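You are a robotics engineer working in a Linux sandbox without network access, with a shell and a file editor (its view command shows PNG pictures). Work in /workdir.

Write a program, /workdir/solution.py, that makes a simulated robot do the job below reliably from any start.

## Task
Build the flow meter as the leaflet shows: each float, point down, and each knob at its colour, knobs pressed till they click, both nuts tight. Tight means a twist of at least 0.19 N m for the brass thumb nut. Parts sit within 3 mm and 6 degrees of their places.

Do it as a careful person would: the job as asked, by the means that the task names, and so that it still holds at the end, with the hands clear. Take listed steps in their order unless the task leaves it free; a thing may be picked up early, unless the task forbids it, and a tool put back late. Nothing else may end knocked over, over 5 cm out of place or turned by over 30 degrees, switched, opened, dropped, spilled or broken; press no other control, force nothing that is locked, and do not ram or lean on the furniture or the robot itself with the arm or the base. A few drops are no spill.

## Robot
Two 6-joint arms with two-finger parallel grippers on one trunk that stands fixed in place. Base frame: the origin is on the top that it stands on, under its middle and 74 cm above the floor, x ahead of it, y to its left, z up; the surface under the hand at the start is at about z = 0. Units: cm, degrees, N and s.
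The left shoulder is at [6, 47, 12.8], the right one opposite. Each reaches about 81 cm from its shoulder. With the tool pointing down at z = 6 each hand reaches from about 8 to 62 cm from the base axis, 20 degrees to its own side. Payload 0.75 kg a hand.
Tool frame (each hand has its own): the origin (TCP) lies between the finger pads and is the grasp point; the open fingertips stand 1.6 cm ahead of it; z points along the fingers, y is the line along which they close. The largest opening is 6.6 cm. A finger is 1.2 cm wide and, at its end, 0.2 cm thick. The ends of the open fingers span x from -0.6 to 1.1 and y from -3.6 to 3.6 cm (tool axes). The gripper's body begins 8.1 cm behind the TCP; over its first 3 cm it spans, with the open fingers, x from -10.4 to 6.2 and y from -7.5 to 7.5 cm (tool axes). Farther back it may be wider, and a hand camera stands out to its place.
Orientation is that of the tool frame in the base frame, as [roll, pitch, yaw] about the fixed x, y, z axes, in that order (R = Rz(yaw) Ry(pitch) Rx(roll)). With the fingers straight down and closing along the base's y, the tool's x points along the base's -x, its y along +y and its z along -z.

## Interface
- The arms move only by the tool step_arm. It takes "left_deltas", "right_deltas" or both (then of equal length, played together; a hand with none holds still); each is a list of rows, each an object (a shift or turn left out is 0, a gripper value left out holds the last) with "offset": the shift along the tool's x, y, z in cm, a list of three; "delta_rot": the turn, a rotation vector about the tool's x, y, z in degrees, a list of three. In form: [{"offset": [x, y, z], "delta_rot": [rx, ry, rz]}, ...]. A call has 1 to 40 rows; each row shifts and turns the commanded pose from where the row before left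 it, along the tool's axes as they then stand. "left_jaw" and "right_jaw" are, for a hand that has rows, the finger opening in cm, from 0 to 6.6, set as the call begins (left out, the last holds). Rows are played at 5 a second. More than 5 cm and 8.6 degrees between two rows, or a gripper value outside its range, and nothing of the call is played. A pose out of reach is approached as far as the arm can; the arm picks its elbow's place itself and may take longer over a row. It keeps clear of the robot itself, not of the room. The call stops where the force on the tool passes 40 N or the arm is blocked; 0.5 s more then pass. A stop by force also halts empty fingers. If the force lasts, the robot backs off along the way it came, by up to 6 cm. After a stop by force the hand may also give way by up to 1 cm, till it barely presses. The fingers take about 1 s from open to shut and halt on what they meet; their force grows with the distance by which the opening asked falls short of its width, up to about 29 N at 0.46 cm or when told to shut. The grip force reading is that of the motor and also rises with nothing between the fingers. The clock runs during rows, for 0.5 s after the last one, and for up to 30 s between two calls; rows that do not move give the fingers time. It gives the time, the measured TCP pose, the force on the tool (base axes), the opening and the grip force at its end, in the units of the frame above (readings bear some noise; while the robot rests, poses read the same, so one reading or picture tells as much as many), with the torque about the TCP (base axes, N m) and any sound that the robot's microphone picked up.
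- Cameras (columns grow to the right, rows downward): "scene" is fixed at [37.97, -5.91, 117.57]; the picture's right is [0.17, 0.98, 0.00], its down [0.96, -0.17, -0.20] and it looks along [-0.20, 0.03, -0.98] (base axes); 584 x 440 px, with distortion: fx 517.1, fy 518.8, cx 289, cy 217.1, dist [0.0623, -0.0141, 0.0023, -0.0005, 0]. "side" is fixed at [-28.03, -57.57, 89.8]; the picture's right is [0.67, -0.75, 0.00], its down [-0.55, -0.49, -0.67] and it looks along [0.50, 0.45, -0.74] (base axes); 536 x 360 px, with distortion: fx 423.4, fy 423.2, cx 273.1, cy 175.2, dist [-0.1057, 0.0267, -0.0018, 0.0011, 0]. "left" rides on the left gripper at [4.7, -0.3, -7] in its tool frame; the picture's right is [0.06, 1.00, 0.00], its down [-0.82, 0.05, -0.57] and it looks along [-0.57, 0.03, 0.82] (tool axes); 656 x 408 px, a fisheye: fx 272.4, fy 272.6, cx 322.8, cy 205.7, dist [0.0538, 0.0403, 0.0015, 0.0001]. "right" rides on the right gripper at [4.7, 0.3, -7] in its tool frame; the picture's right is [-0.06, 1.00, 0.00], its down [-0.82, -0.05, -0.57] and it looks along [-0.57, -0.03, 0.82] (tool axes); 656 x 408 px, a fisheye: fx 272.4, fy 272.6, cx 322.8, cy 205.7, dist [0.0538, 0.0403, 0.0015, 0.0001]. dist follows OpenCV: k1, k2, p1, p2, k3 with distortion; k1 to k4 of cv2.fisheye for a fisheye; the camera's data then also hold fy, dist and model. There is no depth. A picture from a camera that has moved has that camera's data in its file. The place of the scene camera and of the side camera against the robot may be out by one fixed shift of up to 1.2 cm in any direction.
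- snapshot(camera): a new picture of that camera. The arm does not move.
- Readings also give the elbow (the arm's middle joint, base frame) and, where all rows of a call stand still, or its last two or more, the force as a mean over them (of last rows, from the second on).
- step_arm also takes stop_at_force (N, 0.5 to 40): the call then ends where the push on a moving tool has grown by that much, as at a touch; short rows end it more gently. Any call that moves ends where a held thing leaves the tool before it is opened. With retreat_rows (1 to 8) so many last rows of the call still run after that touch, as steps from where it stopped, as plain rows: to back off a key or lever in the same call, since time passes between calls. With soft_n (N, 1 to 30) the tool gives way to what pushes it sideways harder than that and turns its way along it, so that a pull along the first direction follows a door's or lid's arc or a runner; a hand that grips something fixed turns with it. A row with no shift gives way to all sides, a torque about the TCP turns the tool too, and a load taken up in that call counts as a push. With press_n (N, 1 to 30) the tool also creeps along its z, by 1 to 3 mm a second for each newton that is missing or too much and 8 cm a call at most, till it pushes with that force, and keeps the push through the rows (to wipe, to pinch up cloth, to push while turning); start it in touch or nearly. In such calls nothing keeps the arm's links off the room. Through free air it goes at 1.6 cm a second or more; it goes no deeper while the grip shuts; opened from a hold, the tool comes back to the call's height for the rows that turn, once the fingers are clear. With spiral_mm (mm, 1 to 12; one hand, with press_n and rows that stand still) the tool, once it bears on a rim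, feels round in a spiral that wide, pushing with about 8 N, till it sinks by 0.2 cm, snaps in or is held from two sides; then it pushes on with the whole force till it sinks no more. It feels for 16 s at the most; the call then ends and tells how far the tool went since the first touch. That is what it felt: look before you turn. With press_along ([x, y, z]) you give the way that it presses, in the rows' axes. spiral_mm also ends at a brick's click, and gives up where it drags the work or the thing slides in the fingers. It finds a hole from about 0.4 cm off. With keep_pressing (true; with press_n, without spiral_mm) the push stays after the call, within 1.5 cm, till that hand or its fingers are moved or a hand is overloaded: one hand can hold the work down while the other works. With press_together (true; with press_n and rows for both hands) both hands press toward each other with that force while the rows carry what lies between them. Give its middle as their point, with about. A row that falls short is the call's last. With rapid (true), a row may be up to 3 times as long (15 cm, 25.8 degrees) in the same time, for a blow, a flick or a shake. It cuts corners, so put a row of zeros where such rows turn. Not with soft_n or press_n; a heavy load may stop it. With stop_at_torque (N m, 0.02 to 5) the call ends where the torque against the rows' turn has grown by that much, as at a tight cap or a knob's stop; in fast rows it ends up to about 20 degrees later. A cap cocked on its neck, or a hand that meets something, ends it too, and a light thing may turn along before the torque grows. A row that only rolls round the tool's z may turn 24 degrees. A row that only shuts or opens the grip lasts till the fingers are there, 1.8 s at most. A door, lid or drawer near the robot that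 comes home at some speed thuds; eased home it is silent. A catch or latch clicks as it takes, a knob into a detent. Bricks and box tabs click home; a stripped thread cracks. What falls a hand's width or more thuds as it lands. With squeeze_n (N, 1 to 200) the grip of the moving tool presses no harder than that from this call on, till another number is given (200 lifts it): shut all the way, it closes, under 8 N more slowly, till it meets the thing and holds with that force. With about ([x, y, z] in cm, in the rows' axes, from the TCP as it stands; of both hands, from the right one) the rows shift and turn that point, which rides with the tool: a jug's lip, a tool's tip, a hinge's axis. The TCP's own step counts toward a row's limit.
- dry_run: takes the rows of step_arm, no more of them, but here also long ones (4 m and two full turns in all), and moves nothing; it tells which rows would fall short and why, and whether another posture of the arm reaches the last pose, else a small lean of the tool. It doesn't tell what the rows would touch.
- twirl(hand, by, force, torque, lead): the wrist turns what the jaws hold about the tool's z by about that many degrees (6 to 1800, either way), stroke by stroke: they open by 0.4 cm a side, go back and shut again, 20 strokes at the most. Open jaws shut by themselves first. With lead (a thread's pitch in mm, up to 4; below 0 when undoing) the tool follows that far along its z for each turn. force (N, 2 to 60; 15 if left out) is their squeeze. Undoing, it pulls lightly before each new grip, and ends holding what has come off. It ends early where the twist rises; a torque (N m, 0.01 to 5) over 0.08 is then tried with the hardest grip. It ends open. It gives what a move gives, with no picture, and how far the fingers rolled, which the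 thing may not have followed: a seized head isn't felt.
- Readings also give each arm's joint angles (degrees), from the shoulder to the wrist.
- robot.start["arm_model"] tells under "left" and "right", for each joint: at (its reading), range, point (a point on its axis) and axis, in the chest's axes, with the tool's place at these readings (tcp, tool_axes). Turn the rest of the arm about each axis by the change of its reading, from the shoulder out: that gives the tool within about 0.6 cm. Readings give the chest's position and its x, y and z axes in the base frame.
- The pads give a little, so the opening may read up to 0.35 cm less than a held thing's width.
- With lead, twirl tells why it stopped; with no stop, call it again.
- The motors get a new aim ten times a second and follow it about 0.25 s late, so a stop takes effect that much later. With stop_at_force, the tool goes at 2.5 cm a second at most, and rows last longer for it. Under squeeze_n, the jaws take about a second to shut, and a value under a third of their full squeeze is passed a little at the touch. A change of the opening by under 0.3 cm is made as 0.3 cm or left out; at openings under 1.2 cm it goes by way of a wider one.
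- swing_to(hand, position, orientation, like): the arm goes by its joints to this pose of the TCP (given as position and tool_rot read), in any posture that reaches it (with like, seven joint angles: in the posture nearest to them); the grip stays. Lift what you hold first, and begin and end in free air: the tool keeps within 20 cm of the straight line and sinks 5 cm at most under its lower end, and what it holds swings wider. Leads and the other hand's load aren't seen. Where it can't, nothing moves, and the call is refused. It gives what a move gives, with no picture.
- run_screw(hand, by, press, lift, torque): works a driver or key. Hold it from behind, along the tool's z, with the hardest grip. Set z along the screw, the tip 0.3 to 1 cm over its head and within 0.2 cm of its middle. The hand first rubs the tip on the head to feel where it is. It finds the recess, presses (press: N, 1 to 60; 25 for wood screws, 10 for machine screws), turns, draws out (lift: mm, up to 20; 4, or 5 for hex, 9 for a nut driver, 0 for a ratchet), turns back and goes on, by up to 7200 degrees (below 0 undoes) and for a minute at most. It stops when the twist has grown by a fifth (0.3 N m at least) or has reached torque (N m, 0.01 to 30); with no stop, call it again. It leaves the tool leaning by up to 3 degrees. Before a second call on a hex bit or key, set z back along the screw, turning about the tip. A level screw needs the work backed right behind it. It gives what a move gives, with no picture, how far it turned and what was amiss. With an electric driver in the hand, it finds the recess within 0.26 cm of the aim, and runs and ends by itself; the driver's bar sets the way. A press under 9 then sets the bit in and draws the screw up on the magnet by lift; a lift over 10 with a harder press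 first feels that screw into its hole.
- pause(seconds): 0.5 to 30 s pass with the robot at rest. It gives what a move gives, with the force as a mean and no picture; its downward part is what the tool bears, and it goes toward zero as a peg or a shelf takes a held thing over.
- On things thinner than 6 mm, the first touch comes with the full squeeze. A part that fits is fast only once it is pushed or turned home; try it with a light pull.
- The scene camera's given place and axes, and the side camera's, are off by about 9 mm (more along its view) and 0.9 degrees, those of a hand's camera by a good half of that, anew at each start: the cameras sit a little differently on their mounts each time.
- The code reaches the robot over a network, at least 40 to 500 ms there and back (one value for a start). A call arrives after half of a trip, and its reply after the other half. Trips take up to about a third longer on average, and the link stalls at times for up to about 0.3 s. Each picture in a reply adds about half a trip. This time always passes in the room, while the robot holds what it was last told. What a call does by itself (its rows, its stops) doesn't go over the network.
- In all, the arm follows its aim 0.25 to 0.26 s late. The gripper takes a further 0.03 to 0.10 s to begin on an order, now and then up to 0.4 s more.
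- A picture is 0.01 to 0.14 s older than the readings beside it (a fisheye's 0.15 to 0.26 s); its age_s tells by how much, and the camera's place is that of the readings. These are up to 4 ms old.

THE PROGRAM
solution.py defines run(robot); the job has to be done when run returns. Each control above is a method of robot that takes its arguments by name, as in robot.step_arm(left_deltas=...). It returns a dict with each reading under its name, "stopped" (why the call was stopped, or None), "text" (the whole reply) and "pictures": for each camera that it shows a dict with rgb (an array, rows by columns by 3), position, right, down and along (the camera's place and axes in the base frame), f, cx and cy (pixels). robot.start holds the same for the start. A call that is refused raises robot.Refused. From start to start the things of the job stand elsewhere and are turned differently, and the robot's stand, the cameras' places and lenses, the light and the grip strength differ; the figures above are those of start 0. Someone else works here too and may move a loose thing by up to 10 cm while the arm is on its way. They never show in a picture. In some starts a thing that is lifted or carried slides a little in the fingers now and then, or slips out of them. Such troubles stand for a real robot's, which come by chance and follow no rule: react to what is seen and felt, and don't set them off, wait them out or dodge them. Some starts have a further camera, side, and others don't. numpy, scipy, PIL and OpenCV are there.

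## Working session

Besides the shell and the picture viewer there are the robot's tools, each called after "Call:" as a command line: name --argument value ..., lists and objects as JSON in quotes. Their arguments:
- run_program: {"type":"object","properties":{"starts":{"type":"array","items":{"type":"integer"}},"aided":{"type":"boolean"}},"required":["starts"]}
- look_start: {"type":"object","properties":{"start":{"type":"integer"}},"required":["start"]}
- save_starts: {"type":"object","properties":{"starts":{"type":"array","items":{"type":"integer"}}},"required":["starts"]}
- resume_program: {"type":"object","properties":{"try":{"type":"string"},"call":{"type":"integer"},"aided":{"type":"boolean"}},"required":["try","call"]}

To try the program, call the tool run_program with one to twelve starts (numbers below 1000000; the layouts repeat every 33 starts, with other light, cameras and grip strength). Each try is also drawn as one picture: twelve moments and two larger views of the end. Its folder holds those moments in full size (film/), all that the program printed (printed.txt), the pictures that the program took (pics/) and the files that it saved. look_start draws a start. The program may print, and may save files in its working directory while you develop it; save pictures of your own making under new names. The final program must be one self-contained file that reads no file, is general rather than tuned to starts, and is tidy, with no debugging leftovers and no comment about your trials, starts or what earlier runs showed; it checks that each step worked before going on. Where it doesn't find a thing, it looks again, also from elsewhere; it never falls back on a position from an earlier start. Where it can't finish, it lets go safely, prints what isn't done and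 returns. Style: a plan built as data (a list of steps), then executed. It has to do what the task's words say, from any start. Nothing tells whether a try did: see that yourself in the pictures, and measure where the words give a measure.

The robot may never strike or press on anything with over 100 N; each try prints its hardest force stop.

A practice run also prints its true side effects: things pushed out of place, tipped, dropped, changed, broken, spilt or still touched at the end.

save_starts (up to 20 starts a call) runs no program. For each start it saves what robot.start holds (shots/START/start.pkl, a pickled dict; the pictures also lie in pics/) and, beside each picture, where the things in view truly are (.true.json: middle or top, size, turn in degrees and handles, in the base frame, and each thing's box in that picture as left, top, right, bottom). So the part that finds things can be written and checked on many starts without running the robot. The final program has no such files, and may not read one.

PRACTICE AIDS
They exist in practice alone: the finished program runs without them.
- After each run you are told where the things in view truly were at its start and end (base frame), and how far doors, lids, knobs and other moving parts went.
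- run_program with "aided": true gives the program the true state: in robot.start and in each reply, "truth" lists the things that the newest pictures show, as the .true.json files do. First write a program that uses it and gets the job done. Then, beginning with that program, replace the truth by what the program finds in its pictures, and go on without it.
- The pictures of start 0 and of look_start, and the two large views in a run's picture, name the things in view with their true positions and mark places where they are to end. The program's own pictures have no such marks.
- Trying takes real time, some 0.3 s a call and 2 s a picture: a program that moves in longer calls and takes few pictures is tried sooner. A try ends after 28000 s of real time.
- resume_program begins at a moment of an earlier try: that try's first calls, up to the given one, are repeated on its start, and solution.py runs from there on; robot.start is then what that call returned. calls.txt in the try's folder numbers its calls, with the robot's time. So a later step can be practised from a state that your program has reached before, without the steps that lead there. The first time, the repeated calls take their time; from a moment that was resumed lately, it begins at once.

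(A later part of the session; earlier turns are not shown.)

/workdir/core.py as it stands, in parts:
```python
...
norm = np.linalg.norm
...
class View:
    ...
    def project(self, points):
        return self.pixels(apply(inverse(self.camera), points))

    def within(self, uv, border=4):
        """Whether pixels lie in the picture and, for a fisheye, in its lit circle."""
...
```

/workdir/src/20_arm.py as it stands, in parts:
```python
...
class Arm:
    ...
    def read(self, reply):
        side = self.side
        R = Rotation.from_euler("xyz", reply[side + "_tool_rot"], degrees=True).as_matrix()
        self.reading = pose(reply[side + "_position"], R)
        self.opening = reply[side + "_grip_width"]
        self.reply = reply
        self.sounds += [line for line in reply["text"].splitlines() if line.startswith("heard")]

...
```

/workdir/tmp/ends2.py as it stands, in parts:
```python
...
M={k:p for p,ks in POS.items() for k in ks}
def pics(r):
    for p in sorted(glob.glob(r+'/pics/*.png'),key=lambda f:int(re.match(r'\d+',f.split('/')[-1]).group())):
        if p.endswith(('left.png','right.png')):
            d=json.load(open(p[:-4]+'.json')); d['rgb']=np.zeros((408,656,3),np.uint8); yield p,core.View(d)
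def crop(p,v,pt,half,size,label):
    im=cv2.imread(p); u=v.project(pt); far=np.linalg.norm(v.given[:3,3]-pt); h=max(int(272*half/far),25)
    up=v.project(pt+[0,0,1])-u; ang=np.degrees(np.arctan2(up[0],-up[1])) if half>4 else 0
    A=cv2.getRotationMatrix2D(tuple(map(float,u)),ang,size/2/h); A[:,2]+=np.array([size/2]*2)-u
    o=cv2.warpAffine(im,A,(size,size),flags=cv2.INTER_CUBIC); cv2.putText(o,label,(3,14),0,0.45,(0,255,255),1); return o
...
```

View /workdir/tmp/o_nuts.png

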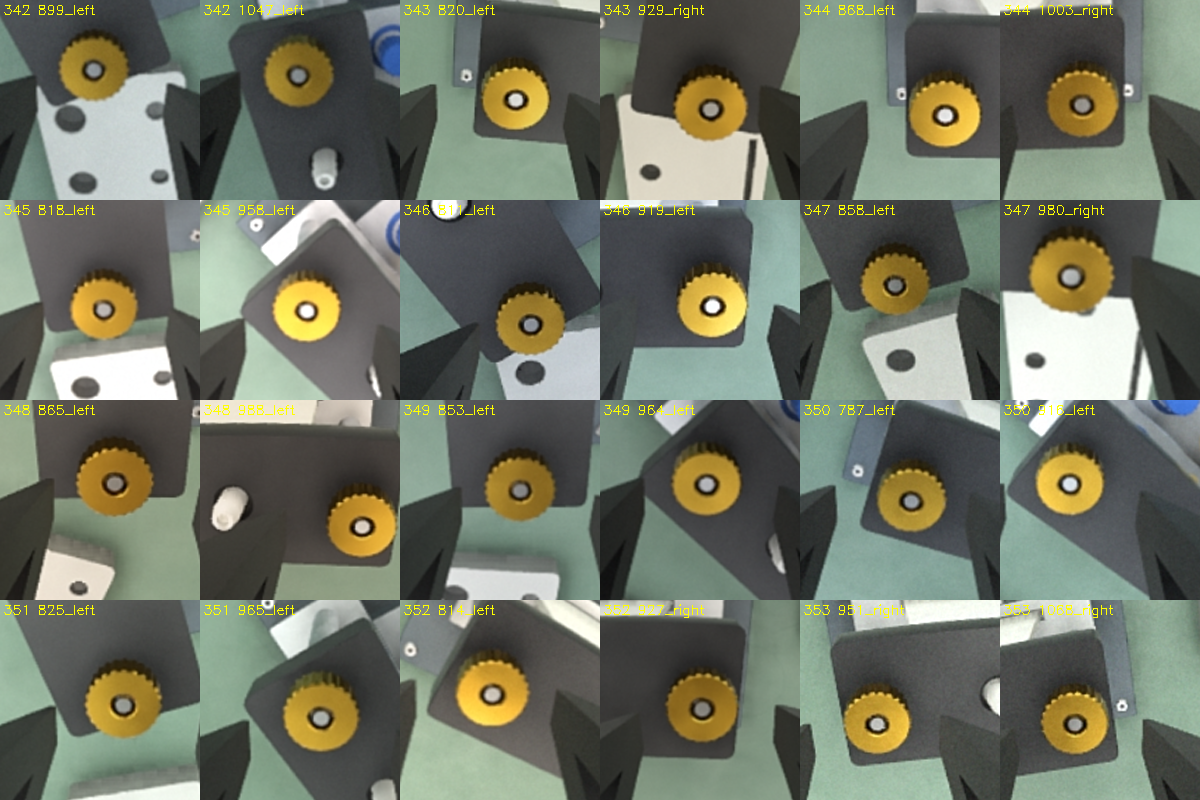

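View /workdir/tmp/o.png

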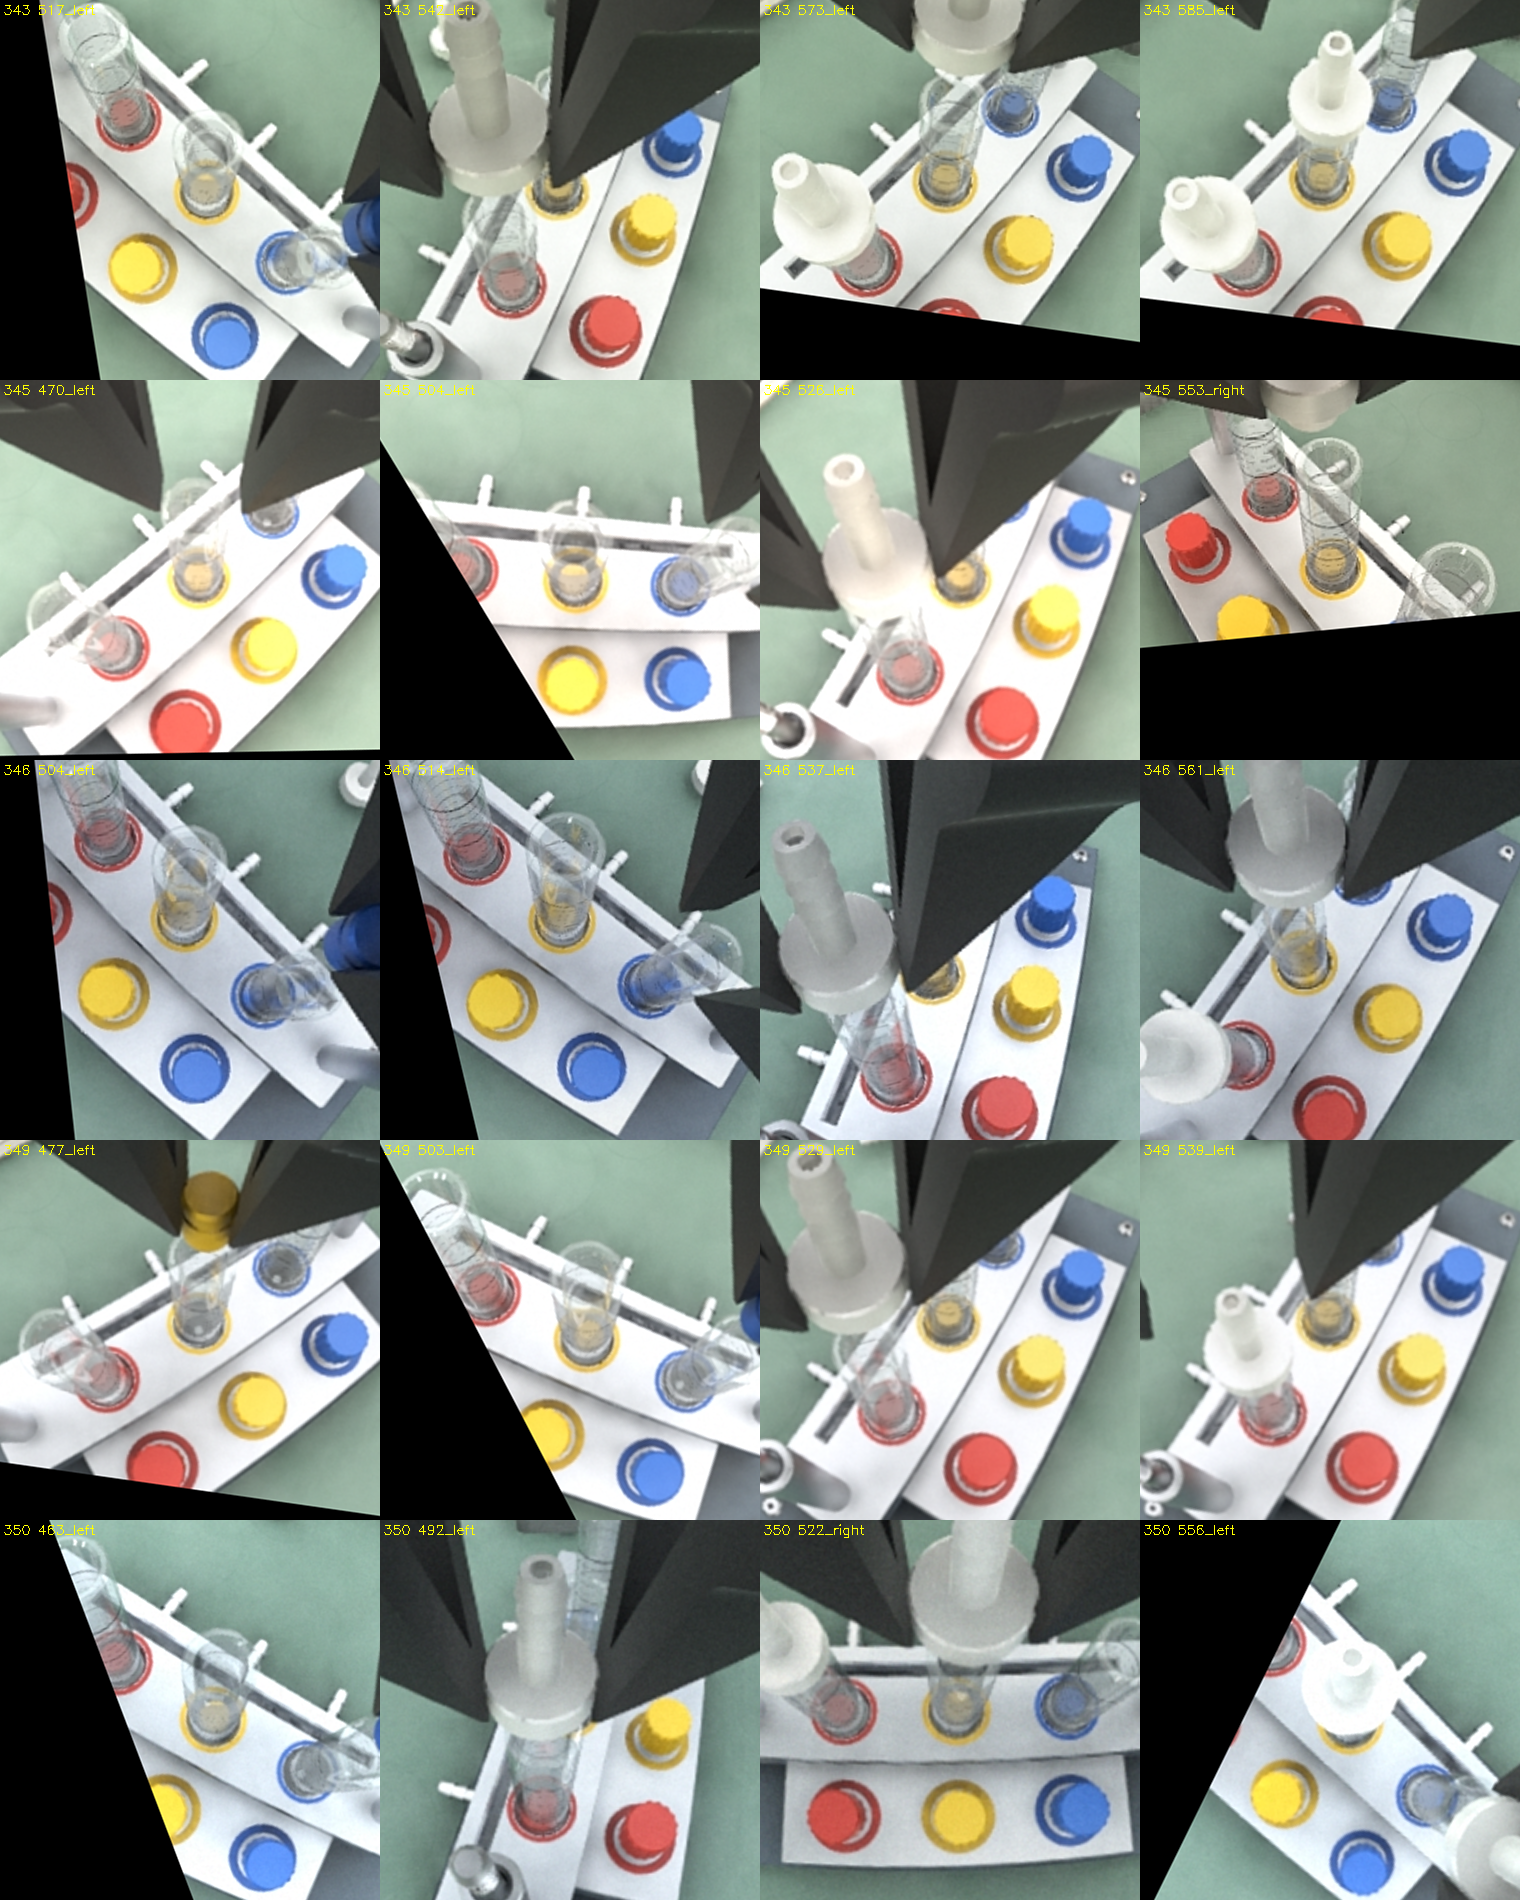

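View /workdir/tmp/o1.png

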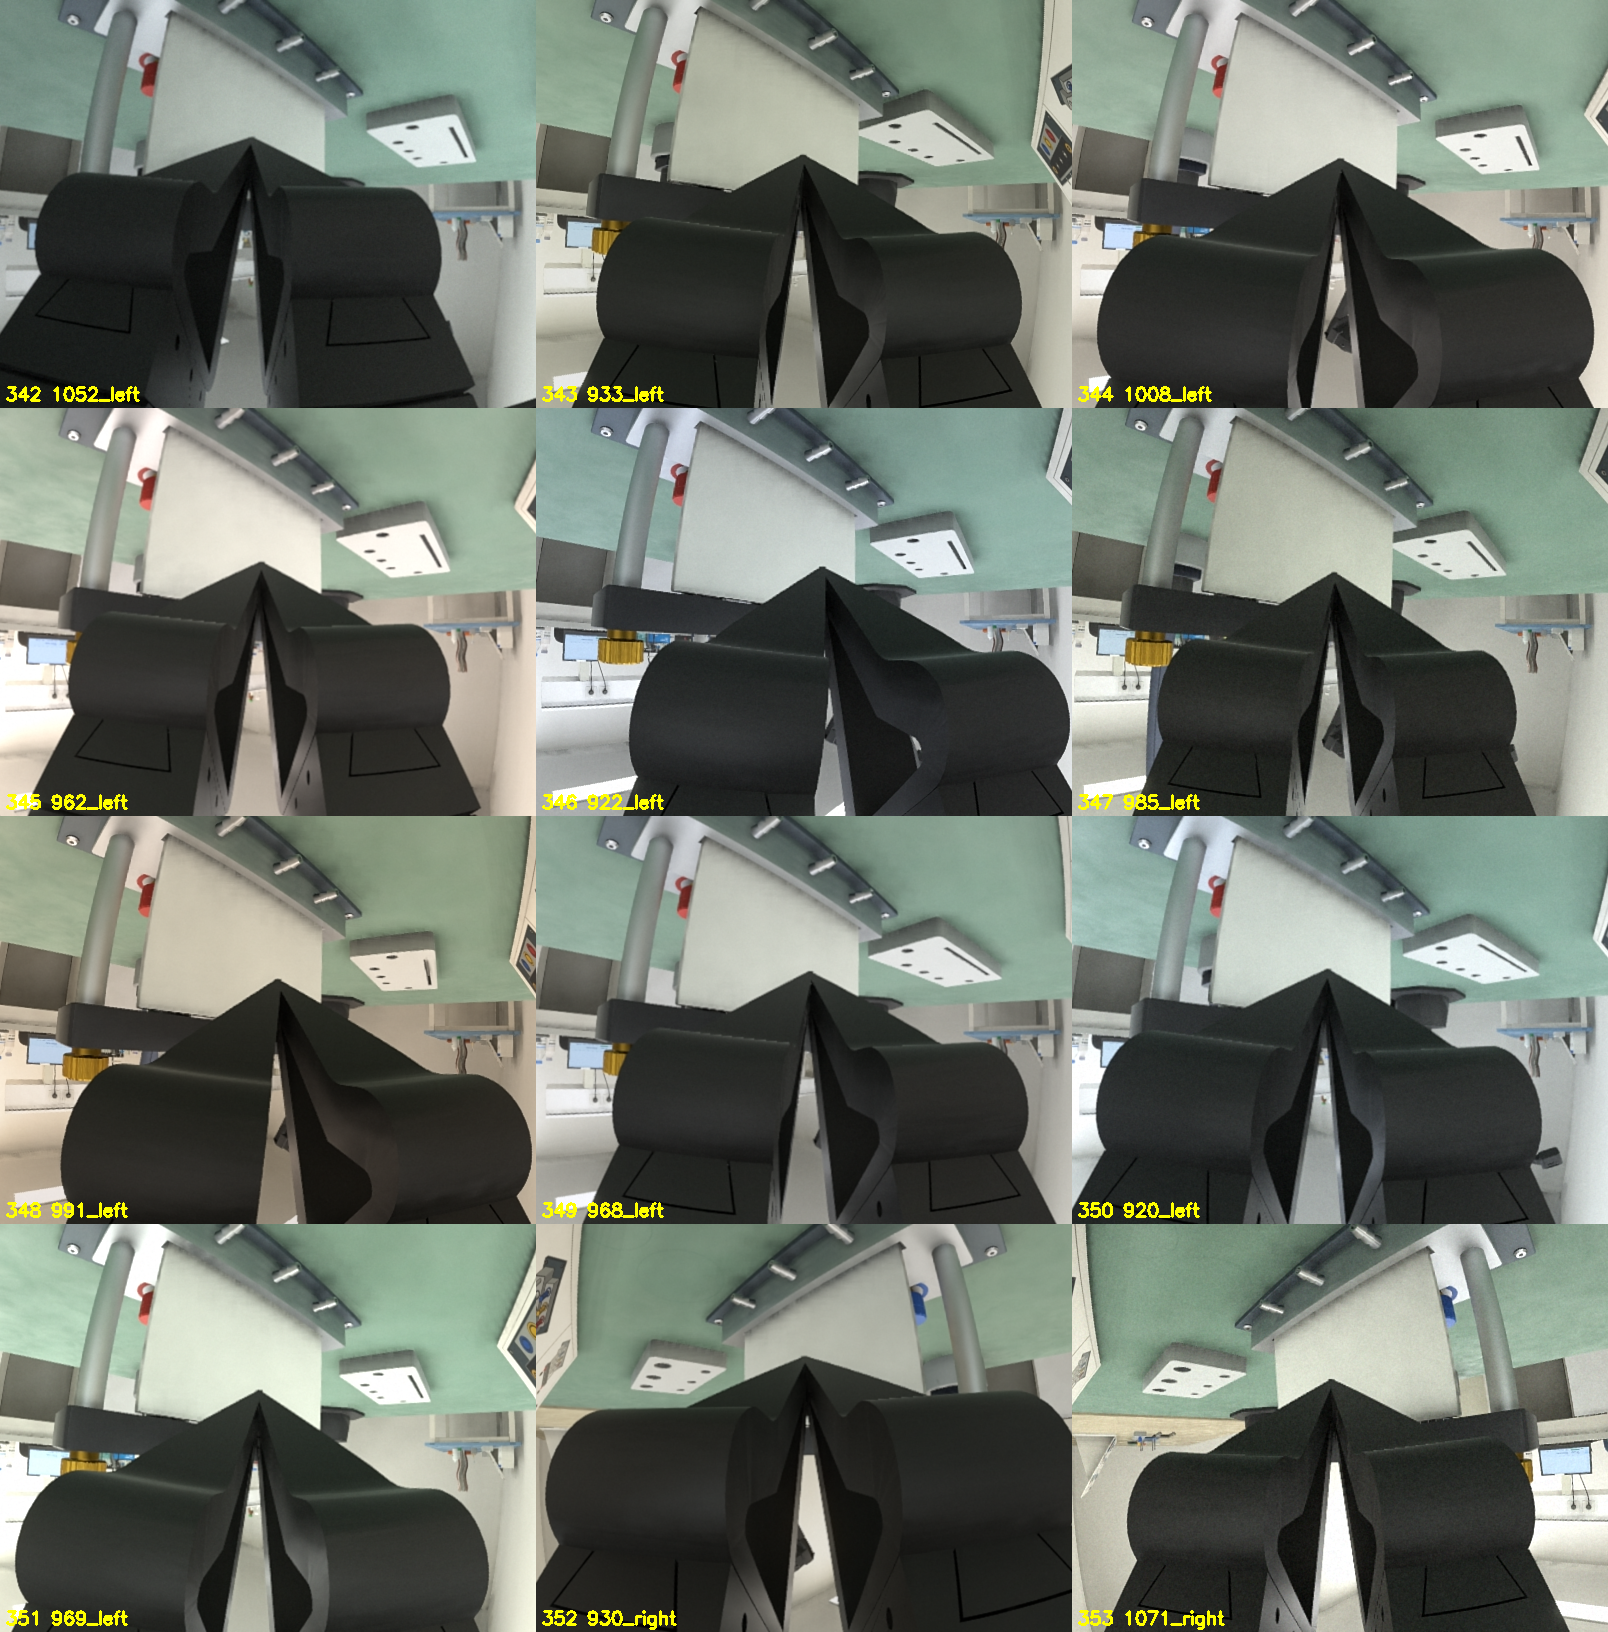

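```bash
cd /workdir && cat tmp/ends3.py; ls runs 2>/dev/null | tail -3; ls -d */
```

```text
import sys,re
src=open('tmp/ends2.py').read().split("mode=sys.argv")[0]; exec(src)
ims=[]
for k in map(int,sys.argv[2:]):
    r='runs/%s_start%d'%(sys.argv[1],k); m=np.array([*M[k%33],0.]); L=list(pics(r)); pt=m+[0,0,4]
    c=[(p,v) for p,v in L if np.linalg.norm(v.given[:3,3]-pt)<26 and v.within(v.project(pt),20) and v.given[2,3]>17]
    n=len(c)
    for p,v in [c[int(f*n)] for f in (0.45,0.52,0.58,0.64)]: ims.append(crop(p,v,pt,8,380,'%d %s'%(k,p.split('/')[-1][:-4])))
cv2.imwrite('tmp/o.png',np.vstack([np.hstack(ims[i:i+4]) for i in range(0,len(ims),4)]))
038_start351
038_start352
038_start353
__pycache__/
pics/
runs/
shots/
src/
start0/
tmp/
```

```bash
cd /workdir && cat > tmp/ends4.py <<'E'
import sys
src=open('tmp/ends2.py').read().split("mode=sys.argv")[0]; exec(src)
ims=[]
for spec in sys.argv[2:]:
    k,*fr=spec.split(':'); k=int(k)
    r='runs/%s_start%d'%(sys.argv[1],k); m=np.array([*M[k%33],0.]); L=list(pics(r)); pt=m+[0,0,4]
    c=[(p,v) for p,v in L if np.linalg.norm(v.given[:3,3]-pt)<26 and v.within(v.project(pt),20) and v.given[2,3]>17]
    n=len(c)
    for p,v in [c[int(float(f)*n)] for f in fr]: ims.append(crop(p,v,pt,8,380,'%d %s'%(k,p.split('/')[-1][:-4])))
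cv2.imwrite('tmp/o.png',np.vstack([np.hstack(ims[i:i+4]) for i in range(0,len(ims),4)]))
E
python3 tmp/ends4.py 038 349:.68:.72:.76:.80 342:.5:.6:.7:.76
```

```text
(no output)
```

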